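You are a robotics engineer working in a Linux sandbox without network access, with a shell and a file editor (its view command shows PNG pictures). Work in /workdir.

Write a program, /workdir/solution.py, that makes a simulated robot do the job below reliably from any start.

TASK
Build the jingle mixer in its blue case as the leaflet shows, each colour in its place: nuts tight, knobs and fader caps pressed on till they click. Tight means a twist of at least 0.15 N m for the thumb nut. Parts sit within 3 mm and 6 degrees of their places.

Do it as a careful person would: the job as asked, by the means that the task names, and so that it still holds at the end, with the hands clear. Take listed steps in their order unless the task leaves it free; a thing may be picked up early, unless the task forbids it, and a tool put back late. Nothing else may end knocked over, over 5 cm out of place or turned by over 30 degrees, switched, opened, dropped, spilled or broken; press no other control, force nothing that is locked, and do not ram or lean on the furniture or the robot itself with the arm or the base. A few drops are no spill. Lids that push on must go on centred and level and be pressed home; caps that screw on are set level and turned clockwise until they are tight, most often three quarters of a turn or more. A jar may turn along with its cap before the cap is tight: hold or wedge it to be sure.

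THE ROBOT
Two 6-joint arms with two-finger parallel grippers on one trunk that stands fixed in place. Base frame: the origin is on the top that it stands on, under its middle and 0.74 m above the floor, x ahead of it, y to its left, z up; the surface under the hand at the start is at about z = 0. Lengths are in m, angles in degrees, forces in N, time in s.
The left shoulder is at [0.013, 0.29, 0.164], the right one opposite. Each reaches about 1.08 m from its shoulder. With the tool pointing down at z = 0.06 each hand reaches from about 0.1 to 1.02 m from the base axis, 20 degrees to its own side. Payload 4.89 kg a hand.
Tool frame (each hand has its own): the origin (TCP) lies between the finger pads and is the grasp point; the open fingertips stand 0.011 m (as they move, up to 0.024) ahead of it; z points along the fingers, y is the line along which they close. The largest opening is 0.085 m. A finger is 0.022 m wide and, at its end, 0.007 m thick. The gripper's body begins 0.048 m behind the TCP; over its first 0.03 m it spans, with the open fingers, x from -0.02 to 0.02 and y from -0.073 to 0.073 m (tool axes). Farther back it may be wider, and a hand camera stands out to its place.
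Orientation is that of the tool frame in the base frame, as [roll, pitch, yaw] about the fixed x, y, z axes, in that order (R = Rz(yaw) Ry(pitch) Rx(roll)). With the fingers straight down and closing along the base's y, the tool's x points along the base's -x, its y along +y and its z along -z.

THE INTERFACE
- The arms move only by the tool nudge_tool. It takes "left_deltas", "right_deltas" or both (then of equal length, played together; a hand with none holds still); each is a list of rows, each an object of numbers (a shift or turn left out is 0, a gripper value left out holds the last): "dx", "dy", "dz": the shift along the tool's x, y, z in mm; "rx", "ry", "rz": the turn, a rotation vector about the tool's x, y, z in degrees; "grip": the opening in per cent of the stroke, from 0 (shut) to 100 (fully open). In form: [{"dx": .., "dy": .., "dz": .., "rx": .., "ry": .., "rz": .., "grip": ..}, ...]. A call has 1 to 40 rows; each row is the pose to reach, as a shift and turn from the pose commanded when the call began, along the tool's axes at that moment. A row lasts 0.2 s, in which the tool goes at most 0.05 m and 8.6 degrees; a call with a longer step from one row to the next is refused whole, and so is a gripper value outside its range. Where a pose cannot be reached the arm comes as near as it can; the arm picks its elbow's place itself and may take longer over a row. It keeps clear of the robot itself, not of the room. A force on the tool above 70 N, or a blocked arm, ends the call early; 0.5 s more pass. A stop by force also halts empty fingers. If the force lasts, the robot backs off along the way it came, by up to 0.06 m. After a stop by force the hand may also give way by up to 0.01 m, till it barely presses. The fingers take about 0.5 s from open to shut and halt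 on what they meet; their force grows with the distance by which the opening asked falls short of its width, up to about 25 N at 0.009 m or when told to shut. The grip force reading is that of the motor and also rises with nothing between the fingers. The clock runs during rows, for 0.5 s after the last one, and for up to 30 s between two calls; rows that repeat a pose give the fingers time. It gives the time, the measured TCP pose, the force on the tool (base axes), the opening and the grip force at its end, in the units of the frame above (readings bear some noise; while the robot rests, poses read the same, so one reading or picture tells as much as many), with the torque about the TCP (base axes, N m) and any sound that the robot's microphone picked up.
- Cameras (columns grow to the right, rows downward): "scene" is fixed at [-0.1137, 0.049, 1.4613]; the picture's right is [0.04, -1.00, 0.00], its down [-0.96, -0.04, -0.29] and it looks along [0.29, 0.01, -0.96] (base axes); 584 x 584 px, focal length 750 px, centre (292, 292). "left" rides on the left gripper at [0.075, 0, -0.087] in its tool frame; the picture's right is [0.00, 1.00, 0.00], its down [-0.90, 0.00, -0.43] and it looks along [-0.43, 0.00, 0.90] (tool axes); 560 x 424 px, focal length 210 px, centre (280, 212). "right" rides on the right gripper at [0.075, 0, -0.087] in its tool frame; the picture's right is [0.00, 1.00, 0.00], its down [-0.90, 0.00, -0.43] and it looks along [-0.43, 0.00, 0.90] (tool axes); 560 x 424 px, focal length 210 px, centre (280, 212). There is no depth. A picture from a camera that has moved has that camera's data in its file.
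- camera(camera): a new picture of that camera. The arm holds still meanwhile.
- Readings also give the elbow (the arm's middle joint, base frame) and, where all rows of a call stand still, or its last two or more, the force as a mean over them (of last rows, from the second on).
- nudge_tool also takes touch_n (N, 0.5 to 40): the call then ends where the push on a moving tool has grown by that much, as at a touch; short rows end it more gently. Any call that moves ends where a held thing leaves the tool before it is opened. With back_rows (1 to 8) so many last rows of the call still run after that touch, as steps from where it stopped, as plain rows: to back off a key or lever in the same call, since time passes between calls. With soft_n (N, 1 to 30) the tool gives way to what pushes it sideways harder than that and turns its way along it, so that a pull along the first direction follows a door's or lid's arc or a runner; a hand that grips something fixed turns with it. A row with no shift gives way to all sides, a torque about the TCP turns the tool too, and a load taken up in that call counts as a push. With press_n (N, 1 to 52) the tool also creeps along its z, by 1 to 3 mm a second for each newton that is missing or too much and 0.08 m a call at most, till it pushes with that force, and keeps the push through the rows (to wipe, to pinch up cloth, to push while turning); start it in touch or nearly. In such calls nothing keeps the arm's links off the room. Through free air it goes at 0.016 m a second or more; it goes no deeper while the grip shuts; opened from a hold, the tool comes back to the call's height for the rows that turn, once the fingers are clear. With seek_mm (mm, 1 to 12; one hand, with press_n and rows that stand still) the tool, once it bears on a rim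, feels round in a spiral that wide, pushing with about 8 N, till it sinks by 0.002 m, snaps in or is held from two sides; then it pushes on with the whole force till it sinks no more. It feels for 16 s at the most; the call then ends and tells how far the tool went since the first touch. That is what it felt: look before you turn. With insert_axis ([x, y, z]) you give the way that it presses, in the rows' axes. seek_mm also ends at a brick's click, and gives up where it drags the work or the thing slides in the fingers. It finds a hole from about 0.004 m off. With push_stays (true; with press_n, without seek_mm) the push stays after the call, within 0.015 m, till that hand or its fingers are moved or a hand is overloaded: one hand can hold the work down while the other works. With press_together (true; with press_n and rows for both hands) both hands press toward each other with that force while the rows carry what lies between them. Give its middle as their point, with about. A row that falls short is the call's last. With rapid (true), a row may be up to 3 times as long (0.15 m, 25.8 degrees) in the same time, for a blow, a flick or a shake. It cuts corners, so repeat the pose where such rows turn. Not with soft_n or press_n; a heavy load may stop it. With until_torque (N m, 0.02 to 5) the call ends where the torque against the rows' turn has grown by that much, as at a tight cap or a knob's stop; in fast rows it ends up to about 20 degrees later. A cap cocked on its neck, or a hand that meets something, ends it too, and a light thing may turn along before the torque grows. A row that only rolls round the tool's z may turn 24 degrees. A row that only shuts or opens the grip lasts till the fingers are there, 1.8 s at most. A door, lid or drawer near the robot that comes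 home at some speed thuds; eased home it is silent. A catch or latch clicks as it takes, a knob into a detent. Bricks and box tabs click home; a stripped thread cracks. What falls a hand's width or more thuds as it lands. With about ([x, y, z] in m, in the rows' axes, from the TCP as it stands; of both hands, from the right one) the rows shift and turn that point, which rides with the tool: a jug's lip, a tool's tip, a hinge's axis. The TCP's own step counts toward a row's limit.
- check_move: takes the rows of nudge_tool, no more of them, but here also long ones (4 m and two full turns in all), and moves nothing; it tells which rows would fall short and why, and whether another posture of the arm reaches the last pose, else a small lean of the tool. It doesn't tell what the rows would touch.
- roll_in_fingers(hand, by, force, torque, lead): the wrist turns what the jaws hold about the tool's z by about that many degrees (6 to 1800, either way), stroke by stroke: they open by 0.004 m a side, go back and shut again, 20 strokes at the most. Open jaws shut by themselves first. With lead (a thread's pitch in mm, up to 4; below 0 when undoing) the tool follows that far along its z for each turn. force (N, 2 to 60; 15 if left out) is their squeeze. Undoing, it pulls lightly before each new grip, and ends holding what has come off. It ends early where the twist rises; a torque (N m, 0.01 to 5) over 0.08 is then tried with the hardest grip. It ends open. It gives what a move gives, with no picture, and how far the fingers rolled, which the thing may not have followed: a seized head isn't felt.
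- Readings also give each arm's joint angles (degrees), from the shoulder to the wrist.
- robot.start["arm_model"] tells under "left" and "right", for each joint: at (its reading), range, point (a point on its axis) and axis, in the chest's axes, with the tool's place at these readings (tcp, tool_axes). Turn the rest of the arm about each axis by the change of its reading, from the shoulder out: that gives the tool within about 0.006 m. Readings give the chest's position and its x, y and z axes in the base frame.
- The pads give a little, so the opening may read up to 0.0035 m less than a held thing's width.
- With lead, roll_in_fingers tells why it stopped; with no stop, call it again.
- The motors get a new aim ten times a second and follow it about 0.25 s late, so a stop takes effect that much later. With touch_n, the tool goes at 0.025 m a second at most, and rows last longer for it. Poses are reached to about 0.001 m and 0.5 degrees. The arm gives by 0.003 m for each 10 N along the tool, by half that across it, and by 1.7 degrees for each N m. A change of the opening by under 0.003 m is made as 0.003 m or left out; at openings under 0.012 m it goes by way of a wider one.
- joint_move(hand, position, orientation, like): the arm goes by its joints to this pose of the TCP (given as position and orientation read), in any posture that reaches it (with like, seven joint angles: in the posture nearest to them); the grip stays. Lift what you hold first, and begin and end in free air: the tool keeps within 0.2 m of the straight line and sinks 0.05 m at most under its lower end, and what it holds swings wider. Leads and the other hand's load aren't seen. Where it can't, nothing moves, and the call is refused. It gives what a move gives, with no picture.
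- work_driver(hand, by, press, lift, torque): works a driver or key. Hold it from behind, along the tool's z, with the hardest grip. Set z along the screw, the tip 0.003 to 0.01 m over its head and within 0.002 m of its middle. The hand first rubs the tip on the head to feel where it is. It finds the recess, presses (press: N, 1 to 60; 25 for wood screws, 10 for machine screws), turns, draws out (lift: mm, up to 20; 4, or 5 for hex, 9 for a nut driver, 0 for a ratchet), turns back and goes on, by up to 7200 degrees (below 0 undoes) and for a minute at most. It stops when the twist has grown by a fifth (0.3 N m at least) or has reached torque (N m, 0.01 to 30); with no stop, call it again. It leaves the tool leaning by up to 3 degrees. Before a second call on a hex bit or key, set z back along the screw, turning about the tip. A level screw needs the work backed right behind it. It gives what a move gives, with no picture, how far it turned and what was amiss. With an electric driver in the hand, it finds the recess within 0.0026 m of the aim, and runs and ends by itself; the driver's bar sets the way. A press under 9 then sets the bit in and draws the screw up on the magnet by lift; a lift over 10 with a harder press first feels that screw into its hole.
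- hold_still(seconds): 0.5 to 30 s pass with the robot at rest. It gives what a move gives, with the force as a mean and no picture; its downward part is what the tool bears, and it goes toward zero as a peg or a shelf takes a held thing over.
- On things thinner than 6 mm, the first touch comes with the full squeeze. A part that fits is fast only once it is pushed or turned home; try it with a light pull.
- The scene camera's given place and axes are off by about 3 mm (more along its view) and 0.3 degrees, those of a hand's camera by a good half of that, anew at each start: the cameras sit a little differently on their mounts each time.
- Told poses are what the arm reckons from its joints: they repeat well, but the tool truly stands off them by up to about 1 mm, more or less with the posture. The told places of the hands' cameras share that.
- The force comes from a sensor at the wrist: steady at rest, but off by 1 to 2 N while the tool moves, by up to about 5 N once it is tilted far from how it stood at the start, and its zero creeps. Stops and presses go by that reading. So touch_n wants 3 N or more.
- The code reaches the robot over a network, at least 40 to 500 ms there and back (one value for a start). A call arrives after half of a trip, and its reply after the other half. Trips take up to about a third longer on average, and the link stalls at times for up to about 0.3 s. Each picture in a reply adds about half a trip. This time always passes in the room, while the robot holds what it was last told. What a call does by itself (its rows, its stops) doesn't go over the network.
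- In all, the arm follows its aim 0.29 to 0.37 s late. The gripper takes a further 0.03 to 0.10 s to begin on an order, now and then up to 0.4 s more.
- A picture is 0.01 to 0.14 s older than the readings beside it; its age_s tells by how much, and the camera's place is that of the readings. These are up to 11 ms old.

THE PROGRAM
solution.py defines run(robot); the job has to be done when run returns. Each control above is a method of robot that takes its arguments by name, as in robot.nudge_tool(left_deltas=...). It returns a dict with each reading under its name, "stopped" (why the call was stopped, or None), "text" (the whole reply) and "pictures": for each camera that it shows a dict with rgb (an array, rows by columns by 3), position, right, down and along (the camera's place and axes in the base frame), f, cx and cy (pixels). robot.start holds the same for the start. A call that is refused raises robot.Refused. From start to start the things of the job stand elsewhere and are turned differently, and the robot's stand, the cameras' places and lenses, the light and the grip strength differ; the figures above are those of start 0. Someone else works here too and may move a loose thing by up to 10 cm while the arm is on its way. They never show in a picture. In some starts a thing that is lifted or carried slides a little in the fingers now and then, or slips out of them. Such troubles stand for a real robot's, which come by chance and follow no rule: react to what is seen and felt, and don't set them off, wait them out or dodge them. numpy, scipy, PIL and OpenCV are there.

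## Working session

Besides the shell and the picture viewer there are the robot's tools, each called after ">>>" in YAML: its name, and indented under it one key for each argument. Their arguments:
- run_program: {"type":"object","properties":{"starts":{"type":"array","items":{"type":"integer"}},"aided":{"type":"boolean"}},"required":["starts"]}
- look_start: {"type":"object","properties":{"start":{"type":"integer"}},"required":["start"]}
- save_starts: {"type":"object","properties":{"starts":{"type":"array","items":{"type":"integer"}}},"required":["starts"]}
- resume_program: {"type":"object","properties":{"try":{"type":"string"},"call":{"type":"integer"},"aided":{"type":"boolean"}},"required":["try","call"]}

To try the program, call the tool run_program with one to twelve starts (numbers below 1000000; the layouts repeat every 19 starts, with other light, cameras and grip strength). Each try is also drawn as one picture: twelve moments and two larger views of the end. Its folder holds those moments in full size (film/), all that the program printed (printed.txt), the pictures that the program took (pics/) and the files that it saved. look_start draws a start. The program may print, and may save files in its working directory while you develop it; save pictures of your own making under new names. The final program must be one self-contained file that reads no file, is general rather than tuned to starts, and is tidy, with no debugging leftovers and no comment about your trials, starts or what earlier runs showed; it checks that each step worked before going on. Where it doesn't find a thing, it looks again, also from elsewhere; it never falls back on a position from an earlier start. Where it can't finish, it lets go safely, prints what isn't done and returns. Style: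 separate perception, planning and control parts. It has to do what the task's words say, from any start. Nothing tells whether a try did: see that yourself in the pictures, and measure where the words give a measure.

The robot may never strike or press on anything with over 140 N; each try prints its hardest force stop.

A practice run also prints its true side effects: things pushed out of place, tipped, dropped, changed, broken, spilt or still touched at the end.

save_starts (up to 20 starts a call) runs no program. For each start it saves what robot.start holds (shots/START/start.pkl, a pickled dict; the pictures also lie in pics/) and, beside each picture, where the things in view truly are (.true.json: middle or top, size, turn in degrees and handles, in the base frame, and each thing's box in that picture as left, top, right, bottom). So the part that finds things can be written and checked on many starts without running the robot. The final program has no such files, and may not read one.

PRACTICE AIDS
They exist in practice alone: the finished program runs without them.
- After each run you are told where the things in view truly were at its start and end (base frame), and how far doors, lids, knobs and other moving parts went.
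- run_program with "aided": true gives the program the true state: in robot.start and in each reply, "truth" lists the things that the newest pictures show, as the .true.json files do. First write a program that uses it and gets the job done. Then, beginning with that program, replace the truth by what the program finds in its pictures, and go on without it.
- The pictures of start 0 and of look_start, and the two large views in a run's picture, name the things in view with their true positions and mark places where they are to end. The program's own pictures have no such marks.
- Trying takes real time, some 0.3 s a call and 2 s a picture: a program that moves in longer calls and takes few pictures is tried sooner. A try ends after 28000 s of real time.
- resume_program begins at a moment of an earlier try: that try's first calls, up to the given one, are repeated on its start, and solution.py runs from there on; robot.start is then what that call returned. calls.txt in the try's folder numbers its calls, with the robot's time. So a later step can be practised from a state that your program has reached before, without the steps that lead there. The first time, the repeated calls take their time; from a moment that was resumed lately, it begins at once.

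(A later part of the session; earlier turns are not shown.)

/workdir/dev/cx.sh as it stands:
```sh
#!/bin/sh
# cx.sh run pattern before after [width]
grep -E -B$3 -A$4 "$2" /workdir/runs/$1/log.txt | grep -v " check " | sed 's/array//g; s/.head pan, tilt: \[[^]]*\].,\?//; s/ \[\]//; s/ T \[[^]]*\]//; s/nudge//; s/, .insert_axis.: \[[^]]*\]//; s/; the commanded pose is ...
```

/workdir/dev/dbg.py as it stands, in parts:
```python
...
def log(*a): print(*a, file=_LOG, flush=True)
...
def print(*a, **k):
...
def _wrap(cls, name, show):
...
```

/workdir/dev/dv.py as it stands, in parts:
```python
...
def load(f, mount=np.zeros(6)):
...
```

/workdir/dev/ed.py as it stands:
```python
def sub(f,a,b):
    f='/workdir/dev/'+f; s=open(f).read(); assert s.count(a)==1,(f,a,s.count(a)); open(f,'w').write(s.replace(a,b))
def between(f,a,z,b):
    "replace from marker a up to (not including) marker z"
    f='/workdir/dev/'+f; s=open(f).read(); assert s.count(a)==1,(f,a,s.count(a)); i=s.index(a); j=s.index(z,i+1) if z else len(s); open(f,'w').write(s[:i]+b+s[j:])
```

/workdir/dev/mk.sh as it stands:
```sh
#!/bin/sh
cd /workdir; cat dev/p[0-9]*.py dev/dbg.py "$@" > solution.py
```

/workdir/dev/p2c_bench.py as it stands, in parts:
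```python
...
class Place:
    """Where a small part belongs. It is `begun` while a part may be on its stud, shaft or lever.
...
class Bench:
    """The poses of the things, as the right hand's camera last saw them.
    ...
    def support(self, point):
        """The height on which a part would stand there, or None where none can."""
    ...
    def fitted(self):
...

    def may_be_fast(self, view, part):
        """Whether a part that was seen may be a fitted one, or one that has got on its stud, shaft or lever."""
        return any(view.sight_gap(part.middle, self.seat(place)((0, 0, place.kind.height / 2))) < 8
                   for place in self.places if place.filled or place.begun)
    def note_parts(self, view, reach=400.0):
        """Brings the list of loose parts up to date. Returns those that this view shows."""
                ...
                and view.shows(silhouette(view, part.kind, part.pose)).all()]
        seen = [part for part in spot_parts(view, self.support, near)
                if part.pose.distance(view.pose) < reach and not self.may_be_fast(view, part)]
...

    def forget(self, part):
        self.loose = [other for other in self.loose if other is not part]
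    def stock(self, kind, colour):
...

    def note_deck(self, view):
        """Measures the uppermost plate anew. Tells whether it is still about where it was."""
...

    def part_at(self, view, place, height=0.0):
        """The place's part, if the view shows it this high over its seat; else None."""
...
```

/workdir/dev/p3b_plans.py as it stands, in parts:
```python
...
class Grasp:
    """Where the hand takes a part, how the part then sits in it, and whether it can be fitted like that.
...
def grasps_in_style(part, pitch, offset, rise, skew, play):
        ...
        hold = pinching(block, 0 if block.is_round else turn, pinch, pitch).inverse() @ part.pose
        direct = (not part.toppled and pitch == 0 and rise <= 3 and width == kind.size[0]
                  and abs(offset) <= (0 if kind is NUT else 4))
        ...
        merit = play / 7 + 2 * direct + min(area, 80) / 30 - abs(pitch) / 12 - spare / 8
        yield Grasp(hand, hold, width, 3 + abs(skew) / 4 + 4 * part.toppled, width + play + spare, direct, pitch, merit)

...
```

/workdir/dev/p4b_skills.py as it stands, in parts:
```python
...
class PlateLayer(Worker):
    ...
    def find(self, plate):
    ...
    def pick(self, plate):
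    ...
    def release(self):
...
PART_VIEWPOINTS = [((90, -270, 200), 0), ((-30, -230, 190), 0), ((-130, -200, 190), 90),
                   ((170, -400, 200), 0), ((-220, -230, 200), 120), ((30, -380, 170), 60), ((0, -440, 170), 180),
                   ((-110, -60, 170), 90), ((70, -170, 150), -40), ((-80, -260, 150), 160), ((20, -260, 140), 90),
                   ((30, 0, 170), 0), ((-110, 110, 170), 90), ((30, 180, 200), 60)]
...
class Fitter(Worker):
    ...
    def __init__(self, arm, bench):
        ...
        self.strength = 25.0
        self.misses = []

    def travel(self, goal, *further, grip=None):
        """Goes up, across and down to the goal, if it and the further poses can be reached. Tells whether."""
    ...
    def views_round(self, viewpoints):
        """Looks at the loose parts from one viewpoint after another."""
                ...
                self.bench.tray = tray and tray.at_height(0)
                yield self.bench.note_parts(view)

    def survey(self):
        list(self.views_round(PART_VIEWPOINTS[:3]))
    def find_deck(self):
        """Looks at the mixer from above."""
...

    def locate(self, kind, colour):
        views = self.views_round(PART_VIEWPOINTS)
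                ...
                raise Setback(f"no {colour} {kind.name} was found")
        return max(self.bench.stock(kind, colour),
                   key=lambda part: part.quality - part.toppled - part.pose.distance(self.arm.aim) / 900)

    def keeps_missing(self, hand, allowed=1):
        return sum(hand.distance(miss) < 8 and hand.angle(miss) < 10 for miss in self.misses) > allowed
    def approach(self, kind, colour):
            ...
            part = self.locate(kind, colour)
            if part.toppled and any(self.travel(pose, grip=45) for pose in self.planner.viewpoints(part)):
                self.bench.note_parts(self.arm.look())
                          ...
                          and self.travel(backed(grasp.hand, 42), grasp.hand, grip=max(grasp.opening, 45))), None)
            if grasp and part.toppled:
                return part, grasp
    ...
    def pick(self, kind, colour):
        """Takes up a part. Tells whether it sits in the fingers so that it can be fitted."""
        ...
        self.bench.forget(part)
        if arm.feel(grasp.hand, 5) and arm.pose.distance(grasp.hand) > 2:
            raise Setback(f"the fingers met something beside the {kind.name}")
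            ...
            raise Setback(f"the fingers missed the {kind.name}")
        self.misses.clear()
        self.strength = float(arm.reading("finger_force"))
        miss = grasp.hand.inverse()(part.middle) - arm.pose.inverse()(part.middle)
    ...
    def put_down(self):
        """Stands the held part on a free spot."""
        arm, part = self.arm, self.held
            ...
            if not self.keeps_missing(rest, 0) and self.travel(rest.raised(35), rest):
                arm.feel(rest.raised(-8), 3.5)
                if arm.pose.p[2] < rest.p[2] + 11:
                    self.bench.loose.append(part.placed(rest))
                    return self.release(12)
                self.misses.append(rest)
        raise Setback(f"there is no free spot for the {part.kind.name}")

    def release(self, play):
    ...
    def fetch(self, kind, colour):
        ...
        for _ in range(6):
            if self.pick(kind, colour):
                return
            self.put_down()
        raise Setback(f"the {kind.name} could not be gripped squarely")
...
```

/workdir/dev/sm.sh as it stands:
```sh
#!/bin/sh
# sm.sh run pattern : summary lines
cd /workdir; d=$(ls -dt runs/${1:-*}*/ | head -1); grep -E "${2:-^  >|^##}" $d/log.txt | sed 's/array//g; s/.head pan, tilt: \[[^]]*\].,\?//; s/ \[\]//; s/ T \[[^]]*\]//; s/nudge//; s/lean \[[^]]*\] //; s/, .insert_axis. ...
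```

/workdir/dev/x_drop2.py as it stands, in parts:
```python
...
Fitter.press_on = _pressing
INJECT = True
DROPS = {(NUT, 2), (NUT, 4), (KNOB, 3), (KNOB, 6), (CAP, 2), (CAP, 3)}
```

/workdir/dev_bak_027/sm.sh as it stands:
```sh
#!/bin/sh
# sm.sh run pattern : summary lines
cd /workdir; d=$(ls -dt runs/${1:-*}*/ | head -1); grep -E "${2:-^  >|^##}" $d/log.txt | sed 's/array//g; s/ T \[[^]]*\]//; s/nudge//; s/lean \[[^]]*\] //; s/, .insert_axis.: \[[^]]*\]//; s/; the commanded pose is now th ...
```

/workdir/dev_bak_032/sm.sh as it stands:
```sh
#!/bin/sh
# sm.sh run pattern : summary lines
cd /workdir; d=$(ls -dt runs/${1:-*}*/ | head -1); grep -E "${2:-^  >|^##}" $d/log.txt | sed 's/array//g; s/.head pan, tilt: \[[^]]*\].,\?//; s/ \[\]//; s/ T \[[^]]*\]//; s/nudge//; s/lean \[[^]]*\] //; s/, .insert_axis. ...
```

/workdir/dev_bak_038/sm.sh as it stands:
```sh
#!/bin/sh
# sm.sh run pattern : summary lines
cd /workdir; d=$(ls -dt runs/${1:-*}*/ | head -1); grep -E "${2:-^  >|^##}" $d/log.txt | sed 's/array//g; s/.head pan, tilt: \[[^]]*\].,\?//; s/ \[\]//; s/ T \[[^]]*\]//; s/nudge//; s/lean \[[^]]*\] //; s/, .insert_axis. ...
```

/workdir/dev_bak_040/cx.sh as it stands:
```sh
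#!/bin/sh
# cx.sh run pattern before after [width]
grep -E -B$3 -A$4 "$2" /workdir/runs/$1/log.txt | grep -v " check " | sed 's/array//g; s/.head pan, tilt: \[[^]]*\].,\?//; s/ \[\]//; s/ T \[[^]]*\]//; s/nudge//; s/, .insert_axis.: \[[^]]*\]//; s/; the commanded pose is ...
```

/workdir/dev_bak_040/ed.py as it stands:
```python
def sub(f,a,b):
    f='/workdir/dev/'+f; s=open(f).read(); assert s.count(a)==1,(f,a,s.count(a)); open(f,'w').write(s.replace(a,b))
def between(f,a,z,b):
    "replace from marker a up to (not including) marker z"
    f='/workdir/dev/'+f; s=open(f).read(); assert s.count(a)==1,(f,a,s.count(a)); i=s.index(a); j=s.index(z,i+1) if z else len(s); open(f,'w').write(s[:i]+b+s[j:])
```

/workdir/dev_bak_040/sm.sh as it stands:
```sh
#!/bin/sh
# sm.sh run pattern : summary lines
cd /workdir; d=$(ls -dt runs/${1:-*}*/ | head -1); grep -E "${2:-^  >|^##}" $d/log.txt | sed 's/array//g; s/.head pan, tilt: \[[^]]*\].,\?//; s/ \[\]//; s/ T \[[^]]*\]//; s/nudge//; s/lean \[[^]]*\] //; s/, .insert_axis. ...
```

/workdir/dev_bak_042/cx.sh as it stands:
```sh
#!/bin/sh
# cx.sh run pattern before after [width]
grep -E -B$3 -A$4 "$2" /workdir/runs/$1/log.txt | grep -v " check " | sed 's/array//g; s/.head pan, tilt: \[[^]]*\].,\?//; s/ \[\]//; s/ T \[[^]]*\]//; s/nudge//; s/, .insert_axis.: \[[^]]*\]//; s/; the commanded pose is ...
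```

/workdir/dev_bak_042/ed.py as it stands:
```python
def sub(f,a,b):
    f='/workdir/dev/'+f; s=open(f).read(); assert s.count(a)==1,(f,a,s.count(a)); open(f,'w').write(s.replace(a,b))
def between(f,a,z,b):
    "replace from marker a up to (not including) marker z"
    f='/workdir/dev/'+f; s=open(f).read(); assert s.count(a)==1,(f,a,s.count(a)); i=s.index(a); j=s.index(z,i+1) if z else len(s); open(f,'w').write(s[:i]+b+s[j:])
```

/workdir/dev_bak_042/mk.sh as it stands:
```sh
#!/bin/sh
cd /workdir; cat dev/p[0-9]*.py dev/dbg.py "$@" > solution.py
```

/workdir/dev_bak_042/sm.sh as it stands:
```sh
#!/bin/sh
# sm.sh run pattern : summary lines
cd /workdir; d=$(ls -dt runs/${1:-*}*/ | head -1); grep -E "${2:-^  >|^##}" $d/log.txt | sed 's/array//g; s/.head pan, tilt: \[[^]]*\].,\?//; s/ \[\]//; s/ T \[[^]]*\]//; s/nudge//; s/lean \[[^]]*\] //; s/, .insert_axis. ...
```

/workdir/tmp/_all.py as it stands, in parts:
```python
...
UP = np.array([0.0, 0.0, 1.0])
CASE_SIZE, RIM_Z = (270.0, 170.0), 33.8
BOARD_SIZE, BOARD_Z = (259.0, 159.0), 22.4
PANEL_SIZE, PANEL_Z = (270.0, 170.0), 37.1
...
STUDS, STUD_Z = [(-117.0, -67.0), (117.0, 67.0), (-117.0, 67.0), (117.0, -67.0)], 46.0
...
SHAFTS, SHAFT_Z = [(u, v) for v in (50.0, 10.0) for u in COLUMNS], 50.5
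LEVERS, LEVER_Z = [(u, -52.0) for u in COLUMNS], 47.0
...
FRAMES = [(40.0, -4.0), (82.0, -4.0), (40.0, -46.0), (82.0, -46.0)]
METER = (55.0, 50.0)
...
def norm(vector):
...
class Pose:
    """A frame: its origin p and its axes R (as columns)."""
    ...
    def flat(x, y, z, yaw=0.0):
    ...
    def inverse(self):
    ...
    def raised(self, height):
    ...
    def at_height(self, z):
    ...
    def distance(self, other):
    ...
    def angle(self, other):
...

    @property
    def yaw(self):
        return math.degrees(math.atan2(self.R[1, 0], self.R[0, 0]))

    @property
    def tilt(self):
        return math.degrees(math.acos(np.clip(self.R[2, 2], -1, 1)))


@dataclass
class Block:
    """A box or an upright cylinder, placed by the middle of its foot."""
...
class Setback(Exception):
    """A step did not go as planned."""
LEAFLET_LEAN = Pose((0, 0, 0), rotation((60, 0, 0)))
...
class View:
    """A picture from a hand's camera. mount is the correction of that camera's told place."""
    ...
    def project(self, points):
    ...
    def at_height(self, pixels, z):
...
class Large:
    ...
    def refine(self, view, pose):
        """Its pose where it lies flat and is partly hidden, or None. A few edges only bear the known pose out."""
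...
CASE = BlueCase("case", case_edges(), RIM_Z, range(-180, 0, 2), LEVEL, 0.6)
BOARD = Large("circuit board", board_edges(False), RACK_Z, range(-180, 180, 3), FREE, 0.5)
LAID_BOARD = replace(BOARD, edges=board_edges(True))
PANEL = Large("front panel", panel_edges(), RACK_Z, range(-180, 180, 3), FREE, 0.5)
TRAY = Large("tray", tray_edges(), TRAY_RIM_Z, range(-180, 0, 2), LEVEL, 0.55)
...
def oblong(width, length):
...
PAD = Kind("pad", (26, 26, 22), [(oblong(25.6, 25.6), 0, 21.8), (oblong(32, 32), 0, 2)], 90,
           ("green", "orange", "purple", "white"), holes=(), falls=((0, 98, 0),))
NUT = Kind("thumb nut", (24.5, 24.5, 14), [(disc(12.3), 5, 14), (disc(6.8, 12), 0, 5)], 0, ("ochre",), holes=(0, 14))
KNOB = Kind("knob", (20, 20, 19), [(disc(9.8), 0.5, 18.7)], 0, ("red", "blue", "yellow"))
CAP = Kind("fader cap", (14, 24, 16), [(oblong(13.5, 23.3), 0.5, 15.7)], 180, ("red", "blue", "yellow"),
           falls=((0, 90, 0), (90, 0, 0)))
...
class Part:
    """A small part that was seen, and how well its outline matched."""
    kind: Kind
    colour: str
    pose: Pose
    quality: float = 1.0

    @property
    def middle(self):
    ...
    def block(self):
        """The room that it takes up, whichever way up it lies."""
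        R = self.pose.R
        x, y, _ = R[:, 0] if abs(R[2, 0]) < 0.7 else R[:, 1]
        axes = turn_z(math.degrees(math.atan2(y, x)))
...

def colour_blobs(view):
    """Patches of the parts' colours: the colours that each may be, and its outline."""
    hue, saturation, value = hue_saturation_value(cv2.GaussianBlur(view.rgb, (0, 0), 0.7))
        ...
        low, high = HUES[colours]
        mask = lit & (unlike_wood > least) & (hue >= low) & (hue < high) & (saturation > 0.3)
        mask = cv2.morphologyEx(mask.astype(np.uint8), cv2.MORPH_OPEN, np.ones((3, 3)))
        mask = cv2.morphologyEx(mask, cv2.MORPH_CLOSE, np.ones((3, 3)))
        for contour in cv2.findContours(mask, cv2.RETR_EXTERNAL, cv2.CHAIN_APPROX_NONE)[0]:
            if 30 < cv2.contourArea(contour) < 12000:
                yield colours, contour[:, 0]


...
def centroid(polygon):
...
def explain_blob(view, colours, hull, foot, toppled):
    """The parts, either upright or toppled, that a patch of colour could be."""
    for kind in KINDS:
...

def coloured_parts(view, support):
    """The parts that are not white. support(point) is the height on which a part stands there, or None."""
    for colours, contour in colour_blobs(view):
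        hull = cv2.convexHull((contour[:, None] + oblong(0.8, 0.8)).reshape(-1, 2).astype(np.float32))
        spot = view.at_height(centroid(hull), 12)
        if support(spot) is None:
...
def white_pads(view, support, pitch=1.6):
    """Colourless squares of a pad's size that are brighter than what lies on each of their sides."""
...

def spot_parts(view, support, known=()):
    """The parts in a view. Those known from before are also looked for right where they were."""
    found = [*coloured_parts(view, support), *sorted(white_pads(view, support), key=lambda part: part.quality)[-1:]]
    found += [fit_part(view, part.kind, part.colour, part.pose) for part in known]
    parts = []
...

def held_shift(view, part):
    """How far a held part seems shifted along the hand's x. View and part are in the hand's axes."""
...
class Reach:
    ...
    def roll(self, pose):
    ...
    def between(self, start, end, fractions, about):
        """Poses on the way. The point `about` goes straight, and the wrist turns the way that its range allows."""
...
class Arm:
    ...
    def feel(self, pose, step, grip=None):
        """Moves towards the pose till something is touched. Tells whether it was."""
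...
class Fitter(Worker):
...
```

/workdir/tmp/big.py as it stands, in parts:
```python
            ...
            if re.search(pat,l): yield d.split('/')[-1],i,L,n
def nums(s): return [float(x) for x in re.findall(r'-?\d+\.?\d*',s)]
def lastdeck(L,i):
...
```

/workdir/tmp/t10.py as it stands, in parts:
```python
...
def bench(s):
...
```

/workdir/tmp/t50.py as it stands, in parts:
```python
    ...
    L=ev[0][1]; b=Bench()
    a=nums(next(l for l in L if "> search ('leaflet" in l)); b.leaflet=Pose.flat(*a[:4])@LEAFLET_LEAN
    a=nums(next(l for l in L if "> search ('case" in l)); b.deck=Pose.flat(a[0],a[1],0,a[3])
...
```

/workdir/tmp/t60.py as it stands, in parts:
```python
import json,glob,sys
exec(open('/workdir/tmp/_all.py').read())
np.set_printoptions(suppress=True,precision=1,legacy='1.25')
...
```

```bash
cd /workdir && dev/cx.sh 045_start163 'approach.*\[ 318. +-123.8' 5 22 175; echo; dev/cx.sh 045_start163 'approach.*\[ 316.4' 0 8 175;
```

```text
419 t818/665 r [ 317.1 -125.1 76. ] yaw -0.2 lean [-0.2 -0.1] F [-0.2, -0.4, -1.1] w 45.1 0.0 
420 camera right
 > note_parts (4, 11)
422 t825/670 r [ 317.6 -158.3 68.3] yaw 90.0 lean [-0. 31.2] F [1.0, 0.1, -2.0] w 45.1 0.1 
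 > approach ('ochre', 'thumb nut', '[ 318. -123.8 18. ] yaw 180.00 tilt 180.00', 0.93, False, [('thumb nut', [0.316, -0.124], -22.0, 180, [0.004, 0.018])])
423 t826/670 r [ 317.6 -143.1 44.8] yaw 90.0 lean [-0. 31.2] F [0.5, 0.2, -2.2] w 38.1 0.1 
424 t828/671 r {'touch_n': 4.5} [ 317.4 -135.7 32.8] yaw 90.0 lean [-0. 31.2] F [0.8, 0.5, -1.8] w 38.1 0.1 
425 t829/672 r [ 317.5 -135.9 33. ] yaw 90.0 lean [ 0. 31.3] F [1.9, 0.6, -1.5] w 24.4 39.8 
427 t835/677 r [ 383.9 -164.6 63.3] yaw 134.9 lean [ 33.9 -33.9] F [-2.0, -2.0, -2.0] w 24.4 39.8 
428 t838/679 r {'touch_n': 4.5} [ 384.3 -164.8 28. ] yaw 134.8 lean [ 33.9 -33.9] F [-2.0, -2.0, -0.2] w 24.4 39.6 ['stop 13 (right hand): TOUCH']
429 t840/680 r [ 384.3 -164.9 28. ] yaw 134.8 lean [ 34. -33.9] F [-2.0, -2.4, -1.2] w 36.7 0.1 
430 t842/682 r [289.8 -70.6 114.4] yaw 135.1 lean [ 34. -33.9] F [-1.9, -2.7, -1.7] w 36.7 0.1 
432 t848/684 r [ 400.1 -179.3 81.9] yaw -0.0 lean [-0. -0.3] F [-0.1, -0.5, -0.6] w 44.9 0.0 
433 camera right
 > note_parts (6, 11)
435 t852/688 r [373.1 -41.8 106.5] yaw -29.6 lean [ 0.1 -0. ] F [-0.1, -0.6, -0.9] w 44.9 0.0 
436 camera right
 > note_parts (5, 11)
 > approach ('ochre', 'thumb nut', '[379.8 -44.8 37.1] yaw 0.00', 0.89, False, [('thumb nut', [0.379, -0.045], -98.0, 0, [0.037, 0.051])])
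438 t856/690 r [374.6 -41.8 78.6] yaw -30.1 lean [ 0.1 -0.1] F [-0.3, -0.7, -0.8] w 38.7 0.0 
439 t857/691 r {'touch_n': 4.5} [373.6 -41. 64.7] yaw -30.1 lean [ 0.1 -0.1] F [-0.3, -0.4, -1.0] w 38.7 0.0 
440 t858/692 r [372.9 -41.7 64.7] yaw -30.1 lean [-0.4 0. ] F [-3.4, -3.4, 2.0] w 24.9 39.5 

 > approach ('ochre', 'thumb nut', '[ 316.4 -127.9 18. ] yaw 180.00 tilt 180.00', 0.89, False, [('thumb nut', [0.315, -0.128], -19.0, 180, [0.004, 0.018])])
408 t801/654 r [ 321.6 -146.7 44.8] yaw 105.1 lean [-8.2 30.1] F [1.0, 0.0, -1.6] w 38.5 0.0 
409 t802/655 r {'touch_n': 4.5} [ 319.8 -139.4 33.2] yaw 105.1 lean [-8.2 30.1] F [1.1, 0.4, -1.6] w 38.5 0.2 
410 t804/656 r [ 320.2 -140. 35.3] yaw 105.1 lean [-8. 30.2] F [-0.2, -2.0, 5.3] w 21.6 39.6 
412 t805/658 r [ 325.2 -160.6 66. ] yaw 105.0 lean [-8.1 30.2] F [0.6, 0.1, -2.1] w 0.0 29.3 ['stop 3 (right hand): the held thing left the tool']
## Setback: the right arm was stopped: stopped in row 3 (right hand): the held thing left the tool.
413 t807/658 r [ 325.2 -160.7 66.1] yaw 105.1 lean [-8.2 30.1] F [0.4, 0.7, -2.3] w 7.9 0.0 
414 t808/659 r [ 333.4 -191.4 115.2] yaw 105.0 lean [-8.2 30.1] F [0.9, 0.8, -2.4] w 7.9 0.1 
```

```bash
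cd /workdir && dev/sm.sh 045_start162 '^##|> approach' 150 | sed -n '/DROP yellow knob/,$p' | sed "s/ > approach //; s/'//g" | awk 'NR<=22 || (NR>=27 && NR<=36)'
```

```text
## DROP yellow knob 496 [(yellow knob, [292, 49, 47], 90)]
(yellow, knob, [ 267.8 -290. 4. ] yaw 0.00, 1.0, True, [(yellow knob, [0.268, -0.29], -90.0, 0, [0.004, 0.023])])
(red, knob, [ 284.5 -233.6 4. ] yaw 0.00, 1.0, True, [(red knob, [0.285, -0.234], -161.0, 0, [0.004, 0.023])])
(blue, knob, [ 267.4 -189.6 4. ] yaw 0.00, 1.0, True, [(blue knob, [0.268, -0.19], -90.0, 0, [0.004, 0.023])])
## Setback: no yellow knob was found.
## Setback: no yellow knob was found.
## Setback: no yellow knob was found.
(yellow, knob, [303.1 49.2 46.9] yaw 1.67 tilt 90.00, 0.69, False, [(yellow knob, [0.292, 0.049], -85.0, 90, [0.034, 0.059])])
(yellow, knob, [ 307.9 -119.2 13.8] yaw 2.74 tilt 90.00, 0.94, False, [(yellow knob, [0.298, -0.12], -88.0, 90, [0.001, 0.026])])
(yellow, knob, [ 290.5 -120.4 13.8] yaw 2.91 tilt 90.00, 0.92, False, [(yellow knob, [0.3, -0.12], -88.0, 90, [0.001, 0.026])])
(yellow, knob, [ 290.1 -119.2 13.8] yaw 2.11 tilt 90.00, 0.95, False, [(yellow knob, [0.299, -0.119], -88.0, 90, [0.001, 0.026])])
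(yellow, knob, [ 290.3 -120.8 14. ] yaw 2.48 tilt 90.00, 1.0, False, [(yellow knob, [0.3, -0.121], -88.0, 90, [0.001, 0.026])])
(yellow, knob, [ 290.4 -119.8 13.8] yaw 3.09 tilt 90.00, 0.95, False, [(yellow knob, [0.3, -0.12], -88.0, 90, [0.001, 0.026])])
## Setback: the knob could not be gripped squarely.
(yellow, knob, [ 290.6 -119.7 13.8] yaw 3.18 tilt 90.00, 1.0, False, [(yellow knob, [0.3, -0.12], -88.0, 90, [0.001, 0.026])])
(yellow, knob, [ 290.6 -120. 14. ] yaw 1.73 tilt 90.00, 1.0, False, [(yellow knob, [0.3, -0.12], -88.0, 90, [0.001, 0.026])])
(yellow, knob, [ 309.1 -119.4 13.8] yaw 2.42 tilt 90.00, 0.95, False, [(yellow knob, [0.299, -0.12], -89.0, 90, [0.001, 0.026])])
(yellow, knob, [ 309.1 -119.6 13.8] yaw 1.99 tilt 90.00, 0.95, False, [(yellow knob, [0.299, -0.12], -89.0, 90, [0.001, 0.026])])
(yellow, knob, [ 309.7 -118.8 13.8] yaw 2.66 tilt 90.00, 0.89, False, [(yellow knob, [0.3, -0.12], -88.0, 90, [0.001, 0.026])])
(yellow, knob, [ 289.9 -120. 13.8] yaw 2.21 tilt 90.00, 0.95, False, [(yellow knob, [0.3, -0.12], -88.0, 90, [0.001, 0.026])])
## Setback: the knob could not be gripped squarely.
(yellow, knob, [ 291. -119.5 13.8] yaw 0.96 tilt 90.00, 1.0, False, [(yellow knob, [0.3, -0.12], -88.0, 90, [0.001, 0.026])])
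(yellow, knob, [ 278.8 -139.9 4. ] yaw 0.00, 1.0, True, [(yellow knob, [0.28, -0.14], -131.0, 0, [0.004, 0.023])])
(red, fader cap, [ 11.7 -273.6 0. ] yaw 92.37, 1.0, False,)
(red, fader cap, [ 240.2 -180.4 4. ] yaw 91.40, 1.0, True,)
## Setback: i3.
(red, fader cap, [192.8 191.3 48.8] yaw 89.99 tilt 90.00, 0.97, False,)
(red, fader cap, [ 241.2 -119.2 19.7] yaw -89.76 tilt 180.00, 1.0, False,)
(red, fader cap, [ 240.8 -119.8 19.7] yaw -89.99 tilt 180.00, 1.0, False,)
(red, fader cap, [ 246.5 -125.7 16. ] yaw -134.61 tilt 90.00, 1.0, False,)
(red, fader cap, [ 240.1 -119.4 4. ] yaw 45.09, 1.0, True,)
(blue, fader cap, [ 157.4 -111.4 0. ] yaw 103.36, 1.0, True,)
```

```bash
cd /workdir && cat > tmp/trace.py <<'E'
import glob,pickle,sys
last=None
for f in sorted(glob.glob(f'/workdir/runs/{sys.argv[1]}/v*.pkl'),key=lambda f:int(f.split('/v')[-1][:-4])):
    for t in pickle.load(open(f,'rb')).get('truth',[]):
        if t['name']==sys.argv[2]:
            c=[round(1000*x) for x in t['centre']]+[t['yaw']]
            if last is None or max(abs(a-b) for a,b in zip(c,last))>2: print(f.split('/')[-1],c,end='; '); last=c
print()
E
python tmp/trace.py 045_start163 'front panel'; dev/cx.sh 045_start162 'approach.*\[ 290.4 -119.8' 9 0 150; grep -B9 -E 'approach.*\[ 290.4 +-119.8' runs/045_start162/log.txt | grep check | cut -c1-130
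cat > tmp/seqv.py <<'E'
import cv2,sys,numpy as np,pickle,glob
I=[]
for a in sys.argv[1:]:
    d,lo,n=a.split(':')
    ns=sorted(int(f.split('/v')[-1][:-4]) for f in glob.glob(f'/workdir/runs/{d}/v*.pkl'))
    for k in [k for k in ns if k>=int(lo)][:int(n)]:
        r=pickle.load(open(f'/workdir/runs/{d}/v{k:03d}.pkl','rb')); im=np.uint8(list(r['pictures'].values())[0]['rgb'])[:310,:,::-1]
        im=cv2.resize(im,(400,221),interpolation=cv2.INTER_AREA); cv2.putText(im,str(k),(3,20),0,0.6,(255,0,255),2); I.append(im)
while len(I)%4: I.append(I[0]*0)
cv2.imwrite('/workdir/tmp/b.png',np.vstack([np.hstack(I[i:i+4]) for i in range(0,len(I),4)]))
E
python tmp/seqv.py 045_start164:1036:14 045_start166:1054:6
```

```text
v007.pkl [594, 384, 29, 59.0]; v170.pkl [593, 383, 87, 59.0]; v172.pkl [323, 347, 87, -89.0]; v174.pkl [320, 58, 83, -90.0]; v176.pkl [320, 58, 71, -90.0]; v179.pkl [320, 58, 49, -90.0]; v385.pkl [320, 64, 47, -88.0]; v433.pkl [315, 74, 47, -91.0]; v453.pkl [200, 114, 47, -128.0]; 
768 t1255/1041 r [ 300.2 -120.2 79.2] yaw 0.0 lean [0.1 0.3] F [-0.1, 0.7, 0.1] w 45.5 0.0 
769 camera right
 > note_parts (2, 4)
771 t1258/1044 r [ 300.5 -119.5 76.2] yaw 14.7 lean [0.2 0.1] F [0.2, 0.9, 1.0] w 45.5 0.0 
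772 camera right
 > note_parts (1, 4)
 > approach ('yellow', 'knob', '[ 290.4 -119.8 13.8] yaw 3.09 tilt 90.00', 0.95, False, [('yellow knob', [0.3, -0.12], -88.0, 90, [0.001, 0.026])])
767 check every row is in reach
770 check every row is in reach
773 check every row is in reach
```

View /workdir/tmp/b.png

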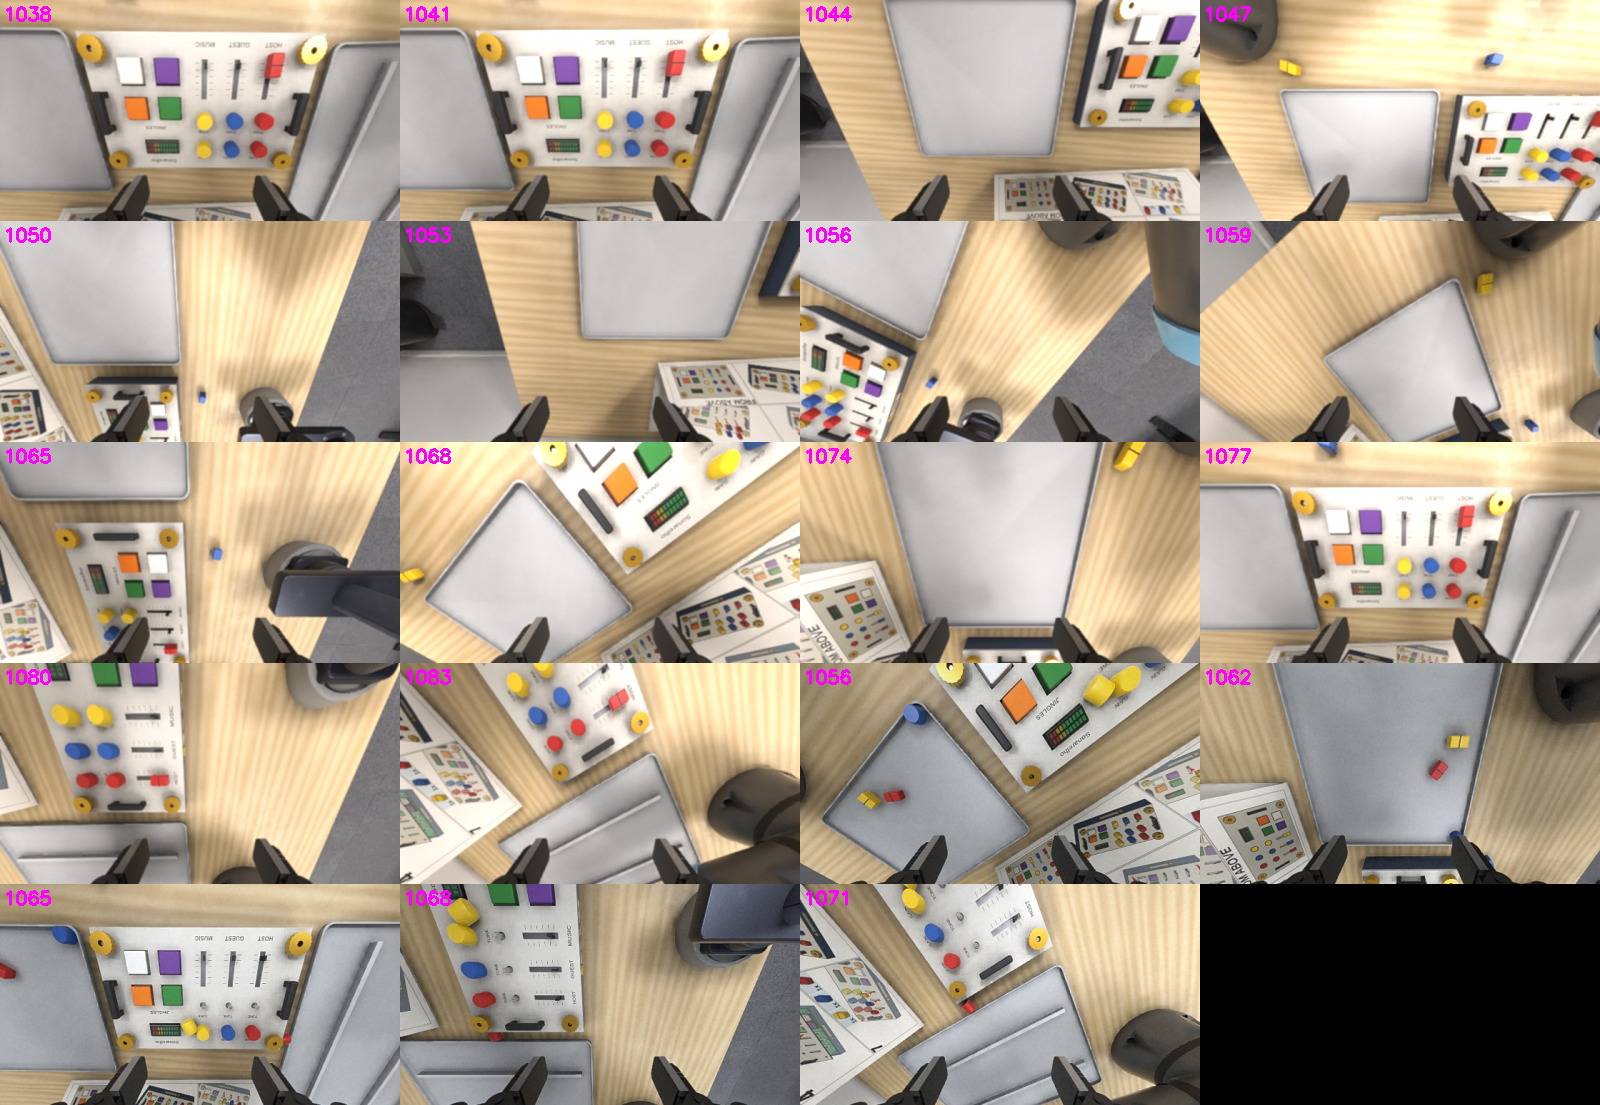

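```bash
cd /workdir && python - <<'E'
import glob,pickle
for k in range(368,440):
    f=f'/workdir/runs/045_start163/v{k}.pkl'
    if glob.glob(f):
        r=pickle.load(open(f,'rb')); print(k,[([round(1000*x) for x in t['centre'][:2]],t['yaw']) for t in r['truth'] if t['name']=='front panel'],end='; ')
E
echo; awk '$1>=375 && $1<=402 || (p && /^  > note_deck|^##/) {print; p=1} $1==403 {exit}' runs/045_start163/log.txt | grep -E '^(3[78-9]|40)[0-9] t|note_deck' | tail -22 | sed 's/ T \[[^]]*\]//; s/nudge//; s/  */ /g' | cut -c1-150
```

```text
370 [([320, 60], -89.0)]; 373 [([320, 60], -89.0)]; 385 [([320, 64], -88.0)]; 388 [([320, 64], -88.0)]; 391 [([320, 64], -88.0)]; 402 [([320, 64], -88.0)]; 405 [([320, 64], -88.0)]; 417 [([320, 64], -88.0)]; 420 [([320, 64], -88.0)]; 433 [([315, 74], -91.0)]; 436 [([315, 74], -91.0)]; 
375 t744/616 r [389.3 -72.1 77.7] yaw 95.9 lean [ 2.1 -21.3] F [-0.9, -1.3, -0.1] w 45.5 0.2 
376 t745/617 r [389.7 -82.4 51.4] yaw 95.9 lean [ 2.1 -21.3] F [-0.5, -1.3, -0.3] w 40.5 0.0 
377 t747/618 r {'touch_n': 4.5} [390.1 -87.7 38.6] yaw 95.9 lean [ 2.1 -21.3] F [-0.5, -1.1, -0.4] w 40.5 0.1 
378 t748/619 r [390.4 -88.4 39.7] yaw 96.0 lean [ 2.2 -21.3] F [-0.2, -4.2, 2.0] w 19.6 39.8 
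380 t750/621 r [387.7 -63.1 99.2] yaw 95.9 lean [ 2.2 -21.2] F [-1.3, -1.2, -1.0] w 0.0 27.1 ['stop 5 (right hand): the held thing left the tool; the 
381 t751/622 r [387.7 -62.9 99.2] yaw 95.9 lean [ 2.2 -21.2] F [-0.9, -1.3, -1.2] w 7.9 0.0 
382 t753/623 r [387. -56.6 114.8] yaw 95.9 lean [ 2.1 -21.2] F [-0.5, -1.3, -1.0] w 7.9 0.0 
384 t757/625 r [360.4 60.2 150.2] yaw -0.1 lean [ 0.1 -0. ] F [0.1, -1.3, -1.3] w 85.1 0.1 
 > note_deck (True, '[321. 63.5 0. ] yaw -88.25 tilt 0.00')
387 t762/628 r [ 410.6 -206.5 199.8] yaw -0.1 lean [ 0.1 -0. ] F [-0.1, 0.0, -0.7] w 85.1 0.1 
390 t767/632 r [344.6 -84.4 72.2] yaw -60.1 lean [ 0.2 -0.1] F [0.0, -0.5, -0.6] w 45.1 0.1 
393 t774/636 r [ 344.7 -118.3 64.1] yaw 90.0 lean [-0.1 31.1] F [1.3, -0.3, -1.5] w 45.1 0.0 
394 t776/637 r [ 344.7 -103.4 40.9] yaw 90.0 lean [-0.1 31.1] F [1.4, -0.2, -1.4] w 39.2 0.1 
395 t777/638 r {'touch_n': 4.5} [345. -95.9 29.3] yaw 90.0 lean [-0.1 31.1] F [1.1, 0.2, -1.5] w 39.2 0.1 
396 t779/639 r [345.4 -97. 31.1] yaw 90.0 lean [-0.1 31.1] F [0.9, -2.9, 4.3] w 22.4 39.8 
398 t782/642 r [ 338.3 -144. 115.4] yaw 97.7 lean [-2.2 17.3] F [0.6, -0.1, -1.6] w 0.0 31.0 ['stop 9 (right hand): the held thing left the tool; the 
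399 t783/643 r [ 338.4 -143.9 115.2] yaw 97.6 lean [-2.3 17.3] F [0.7, -0.3, -1.8] w 7.9 0.0 
401 t788/645 r [361.3 63.4 149.8] yaw -0.1 lean [0. 0.1] F [-0.3, -0.9, -1.5] w 85.1 0.1 
 > note_deck (True, '[321. 63.4 0. ] yaw -88.29 tilt 0.00')
```

```bash
cd /workdir && cat > dev/e_.py <<'E'
from ed import *
P='p2b_parts.py'
sub(P,'''    """A small part that was seen, and how well its outline matched."""
    kind: Kind
    colour: str
    pose: Pose
    quality: float = 1.0
''','''    """A small part that was seen, and how well its outline matched. Of a `stray` one only the middle is known."""
    kind: Kind
    colour: str
    pose: Pose
    quality: float = 1.0
    stray: bool = False
''')
sub(P,'''    @property
    def credit(self):''','''    @property
    def upright(self):
        return not (self.toppled or self.stray)

    @property
    def patch(self):
        """Its colour, and the corners of the shape that has it."""
        return self.colour, self.pose(np.vstack(self.kind.corners))

    @property
    def credit(self):''')
sub(P,'''        R = self.pose.R
        x, y, _ = R[:, 0]''','''        if self.stray:
            return Block(self.pose, (27, 27, self.kind.height), True)
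        R = self.pose.R
        x, y, _ = R[:, 0]''')
sub(P,'''def colour_blobs(view):
    """Patches of the parts' colours: the colours that each may be, and its outline."""''','''def colour_blobs(view, patches):
    """Blobs of the parts' colours, less the known patches: the colours that each may be, and its hull."""''')
sub(P,'''        mask = lit & (unlike_wood > least) & (hue >= low) & (hue < high) & (saturation > 0.3)
        mask = cv2.morphologyEx(mask.astype(np.uint8), cv2.MORPH_OPEN, np.ones((3, 3)))
''','''        mask = np.uint8(lit & (unlike_wood > least) & (hue >= low) & (hue < high) & (saturation > 0.3))
        for colour, corners in patches:
            if colour in colours:
                shape = cv2.convexHull(np.int32(view.project(corners).round()))
                cv2.polylines(cv2.fillConvexPoly(mask, shape, 0), [shape], True, 0, 3)
        mask = cv2.morphologyEx(mask, cv2.MORPH_OPEN, np.ones((3, 3)))
''')
sub(P,'''                yield colours, contour[:, 0]
''','''                yield colours, cv2.convexHull(np.float32(contour + oblong(0.8, 0.8)).reshape(-1, 2))
''')
sub(P,'that a patch of colour could be','that a blob could be')
sub(P,'def coloured_parts(view, support):','def coloured_parts(view, support, patches):')
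sub(P,'''    for colours, contour in colour_blobs(view):
        hull = cv2.convexHull((contour[:, None] + oblong(0.8, 0.8)).reshape(-1, 2).astype(np.float32))
''','''    for colours, hull in colour_blobs(view, patches):
''')
sub(P,'def spot_parts(view, support, known=()):','def spot_parts(view, support, patches, known):')
sub(P,'''    found = [*coloured_parts(view, support), *sorted(white_pads(view, support), key=lambda part: part.quality)[-1:]]
''','''    found = list(coloured_parts(view, support, patches))
    found += sorted(white_pads(view, support), key=lambda part: part.quality)[-1:]
''')
sub(P,'''def held_shift(view, part):''','''def stray_part(blobs, kind, colour, support):
    """A part that lies askew or half hidden, from where the lines of sight to its blobs meet; or None.

    The blobs are pairs of a view and a hull."""
    points = [view.at_height(centroid(hull), z) for view, hull in blobs for z in range(6, 72, 2)]
    points = np.array([point for point in points if support(point) is not None and 4 < point[2] - support(point) < 32])
    if not len(points):
        return None
    votes = {}
    for view, hull in blobs:
        scale = (points - view.pose.p) @ view.pose.R[:, 2] / view.focal
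        gaps = scale * norm(view.project(points) - centroid(hull))
        sizes = scale * math.sqrt(cv2.contourArea(hull)) / np.mean(kind.size)
        votes[view] = np.maximum(votes.get(view, 0), np.exp(-(gaps / 7) ** 2) * (sizes > 0.5) * (sizes < 1.8))
    total = sum(votes.values())
    if total.max() < 1.7:
        return None
    return Part(kind, colour, Pose(points[total.argmax()] - kind.height / 2 * UP), quality=0.0, stray=True)


def held_shift(view, part):''')
B='p2c_bench.py'
sub(B,'''    def may_be_fast(self, view, part):
        """Whether a part that was seen may be a fitted one, or one that has got on its stud, shaft or lever."""
        return any(''','''    def patches(self, view):
        """The mixer's own patches of colour: its fitted parts, and the walls that face the camera."""
        corners, eye = oblong(*CASE_SIZE), self.deck.inverse()(view.pose.p)[:2]
        walls = [self.deck([(*end, z) for end in (a, b) for z in (0, RIM_Z)])
                 for a, b in zip(corners, np.roll(corners, 1, 0)) if (eye - a) @ (a + b) > 0]
        return [part.patch for part in self.fitted()] + [("blue", wall) for wall in walls]

    def may_be_fast(self, view, part):
        """Whether a part that was seen may be a fitted one, or one that has got on its stud, shaft or lever."""
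        if part.middle[2] > PANEL_Z and self.top is PANEL and not self.deck_in(view):
            return True
        return any(''')
sub(B,'spot_parts(view, self.support, near)','spot_parts(view, self.support, self.patches(view), near)')
sub(B,'''    def forget(self, part):''','''    def note_stray(self, views, kind, colour):
        """Adds a part that none of the views shows well enough by itself, if together they do."""
        known = [part.patch for part in self.loose]
        blobs = [(view, hull) for view in views for colours, hull in colour_blobs(view, known + self.patches(view))
                 if colour in colours]
        part = stray_part(blobs, kind, colour, self.support)
        if part:
            self.loose.append(part)

    def forget(self, part):''')
between(B,'    def note_deck(self, view):','    def part_at','''    def deck_in(self, view):
        """The deck as the view shows it, or None if it is not about where it was."""
        thing, z = {CASE: (CASE, 0), BOARD: (LAID_BOARD, BOARD_Z), PANEL: (PANEL, PANEL_Z)}[self.top]
        pose = thing.refine(view, self.deck.raised(z))
        return pose and pose.at_height(0)

    def note_deck(self, view):
        """Measures the deck anew. Tells whether it is still about where it was."""
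        deck = self.deck_in(view)
        self.deck = deck or self.deck
        return deck is not None

''')
sub('p3b_plans.py','''        yield Grasp(hand, hold, width, 3 + abs(skew) / 4 + 4 * part.toppled, width + play + spare, direct, pitch, merit)''','''        leeway = 3 + abs(skew) / 4 + 4 * part.toppled + 11 * part.stray
        yield Grasp(hand, hold, width, leeway, width + play + spare, direct, pitch, merit)''')
sub('p3b_plans.py','direct = (not part.toppled and pitch','direct = (part.upright and pitch')
S='p4b_skills.py'
sub(S,'''                yield self.bench.note_parts(view)
''','''                self.bench.note_parts(view)
                yield view
''')
between(S,'    def locate(self, kind, colour):','        return max(self.bench.stock','''    def look_for(self, kind, colour):
        """Looks round till such a part is seen. Failing that, it may be a stray one."""
        views = []
        for view in self.views_round(PART_VIEWPOINTS):
            if self.bench.stock(kind, colour):
                return
            views.append(view)
        self.find_deck()
        self.bench.note_stray([*views, self.view], kind, colour)

    def locate(self, kind, colour):
        if not self.bench.stock(kind, colour):
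            self.look_for(kind, colour)
        if not self.bench.stock(kind, colour):
            raise Setback(f"no {colour} {kind.name} was found")
''')
sub(S,'if part.toppled and any(self.travel(','if not part.upright and any(self.travel(')
sub(S,'if grasp and part.toppled:','if grasp and not part.upright:')
sub(S,'arm.pose.distance(grasp.hand) > 2:','arm.pose.distance(grasp.hand) > 2 + 5 * part.stray:')
sub(S,'''        self.misses.clear()
''','''        self.misses.pop()
''')
sub(S,'''        """Stands the held part on a free spot."""''','''        """Stands the held part on a free spot, each time in another way."""''')
sub(S,'''                arm.feel(rest.raised(-8), 3.5)
''','''                self.misses.append(rest)
                arm.feel(rest.raised(-8), 3.5)
''')
sub(S,'''                    return self.release(12)
                self.misses.append(rest)
''','''                    return self.release(12)
''')
sub(S,'''            if self.pick(kind, colour):
                return
''','''            if self.pick(kind, colour):
                return self.misses.clear()
''')
import re
f='/workdir/dev/'+S; s=open(f).read()
s=s.replace('self.misses','self.tried').replace('keeps_missing','is_spent')
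s=s.replace('''        return sum(hand.distance(miss) < 8 and hand.angle(miss) < 10 for miss in self.tried) > allowed''','''        """Whether this pose has been tried too often for the part that is being fetched."""
        return sum(hand.distance(pose) < 8 and hand.angle(pose) < 10 for pose in self.tried) > allowed''')
open(f,'w').write(s)
E
cd dev && python e_.py && cd .. && cat dev/p[0-9]*.py > tmp/_all.py && cat > tmp/t61.py <<'E'
import json,glob,sys,pickle,re,time
exec(open('/workdir/tmp/_all.py').read())
np.set_printoptions(suppress=True,precision=1,legacy='1.25')
nums=lambda s:[float(x) for x in re.findall(r'-?\d+\.?\d*',s)]
def case(run,lo,n,kind,colour,filled):
    d=f'/workdir/runs/{run}/'
    ns=[k for k in sorted(int(f.split('/v')[-1][:-4]) for f in glob.glob(d+'v*.pkl')) if k>=lo][:n]
    b=Bench(); b.top=PANEL
    for l in open(d+'log.txt'):
        if l.startswith(f'{ns[0]} '): break
        if 'note_deck (True' in l: v=nums(l); b.deck=Pose.flat(*v[:4])
        if "search ('leaflet" in l: v=nums(l); b.leaflet=Pose.flat(*v[:4])@LEAFLET_LEAN
    plan={PAD:("green","orange","purple","white"),NUT:['ochre']*4,KNOB:['red','blue','yellow']*2,CAP:['red','blue','yellow']}
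    b.places=[Place(k,c,s) for k,ss in ((PAD,FRAMES),(NUT,STUDS),(KNOB,SHAFTS),(CAP,LEVERS)) for s,c in zip(ss,plan[k])]
    for p in b.places[:filled]: p.filled=True
    V=[]
    for k in ns:
        r=pickle.load(open(d+f'v{k:03d}.pkl','rb')); v=View(r['pictures']['right'],1000*r['read']['right_gripper_width'],r['mount']); V.append(v)
        t=b.tray or TRAY.find(v); b.tray=t and t.at_height(0)
        s=[(p.middle,p.toppled,round(p.quality,2)) for p in b.note_parts(v) if (p.kind,p.colour)==(kind,colour)]
        if s: print('  ',k,s)
    for p in b.stock(kind,colour): b.forget(p)
    print(run,'loose',[(p.colour,p.kind.name) for p in b.loose])
    for kk,cc in [(kind,colour),(KNOB,'red'),(KNOB,'blue'),(CAP,'yellow'),(NUT,'ochre')]:
        n0=len(b.loose); b.note_stray(V,kk,cc); print('   stray',cc,kk.name,[p.middle for p in b.loose[n0:]])
case('045_start164',1044,13,CAP,'blue',15)
case('045_start166',1030,13,KNOB,'red',11)
case('045_start162',590,13,KNOB,'yellow',13)
E
python tmp/t61.py
```

```text
045_start164 loose [('yellow', 'fader cap')]
   stray blue fader cap [array([133.6, -29.2,  12. ])]
   stray red knob [array([317.1, -11.8,  42. ])]
   stray blue knob []
   stray yellow fader cap [array([317.1,  -3.2,  42. ])]
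   stray ochre thumb nut []
045_start166 loose [('red', 'fader cap'), ('yellow', 'knob'), ('blue', 'knob'), ('red', 'fader cap'), ('yellow', 'fader cap'), ('blue', 'fader cap')]
   stray red knob [array([318.4, -62.4,  42. ])]
   stray red knob []
   stray blue knob []
   stray yellow fader cap [array([318.1, -54.1,  42. ])]
   stray ochre thumb nut []
   603 [(array([293.7,  49.3,  46.9]), 1, 0.89)]
   621 [(array([293.1,  49.1,  46.9]), 1, 0.81)]
045_start162 loose [('blue', 'fader cap'), ('yellow', 'fader cap'), ('yellow', 'fader cap'), ('red', 'fader cap')]
   stray yellow knob [array([319.6,  47.4,  42. ])]
   stray red knob [array([319.6,  39.3,  42. ])]
   stray blue knob []
   stray yellow fader cap []
   stray ochre thumb nut []
```

```bash
cd /workdir && cat > dev/e_.py <<'E'
from ed import *
B='p2c_bench.py'
sub(B,'its fitted parts, and the walls that face the camera.','its fitted parts, the walls that face the camera, and the meter.')
sub(B,'''        return [part.patch for part in self.fitted()] + [("blue", wall) for wall in walls]
''','''        meter = self.deck([(*corner, BOARD_Z + 17.3) for corner in oblong(44, 18) + METER])
        return ([part.patch for part in self.fitted()] + [("blue", wall) for wall in walls]
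                + [(colour, meter) for colour in ("red", "yellow", "green")])
''')
E
cd dev && python e_.py && cd .. && cat dev/p[0-9]*.py > tmp/_all.py && sed -i "s/\[(p.colour,p.kind.name) for p in b.loose\]/[(p.colour,p.kind.name,p.middle.round().tolist(),p.toppled,round(p.quality,2)) for p in b.loose]/" tmp/t61.py && python tmp/t61.py | grep -v '\[\]$'
```

```text
045_start164 loose [('yellow', 'fader cap', [144.0, -346.0, 8.0], 0, 0.86)]
   stray blue fader cap [array([133.6, -29.2,  12. ])]
045_start166 loose [('red', 'fader cap', [349.0, 162.0, 7.0], 1, 0.7), ('yellow', 'knob', [308.0, -7.0, 47.0], 1, 0.72), ('blue', 'knob', [189.0, -175.0, 14.0], 0, 0.81), ('red', 'fader cap', [233.0, -290.0, 12.0], 0, 1.0), ('yellow', 'fader cap', [211.0, -326.0, 12.0], 0, 0.94), ('blue', 'fader cap', [118.0, -115.0, 8.0], 0, 1.0)]
   603 [(array([294. ,  49.5,  46.9]), 1, 0.81)]
   621 [(array([293.3,  49.1,  46.9]), 1, 0.81)]
045_start162 loose [('blue', 'fader cap', [157.0, -112.0, 8.0], 0, 1.0), ('yellow', 'fader cap', [294.0, 49.0, 44.0], 1, 0.77), ('yellow', 'fader cap', [192.0, -220.0, 8.0], 0, 0.81), ('red', 'fader cap', [11.0, -273.0, 8.0], 0, 0.73)]
```

```bash
cd /workdir && cat > dev/e_.py <<'E'
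from ed import *
B='p2c_bench.py'
sub(B,'known = [part.patch for part in self.loose]','known = [part.patch for part in self.loose if part.upright]')
sub(B,'''            self.loose.append(part)
''','''            self.loose = [part] + [other for other in self.loose if norm(part.middle - other.middle) > 14]
''')
E
cd dev && python e_.py && cd .. && cat dev/p[0-9]*.py > tmp/_all.py && python tmp/t61.py | grep -v '\[\]$' | grep stray
python - <<'E'
f='/workdir/dev/x_drop2.py'; s=open(f).read()
s=s.replace("INJECT = True","INJECT = False").replace("DROPS = {(NUT, 2), (NUT, 4), (KNOB, 3), (KNOB, 6), (CAP, 2), (CAP, 3)}","DROPS = {(PAD, 2), (PAD, 3), (NUT, 3), (KNOB, 5), (KNOB, 6), (CAP, 1), (CAP, 3)}")
s+='''
_pr = print
def print(*a, **k):
    if 'file' in k or a[0].startswith(('Stopped', 'The mixer')): _pr(*a, **k)
    else: log('##', *a)
_wrap(None, 'stray_part', lambda a, r: (a[2], a[1].name, r and r.middle))
'''
open(f,'w').write(s)
E
dev/mk.sh dev/x_drop2.py && python -c "import solution"; rm -rf __pycache__
```

```text
   stray blue fader cap [array([ 143.6, -345.8,    8. ])]
```

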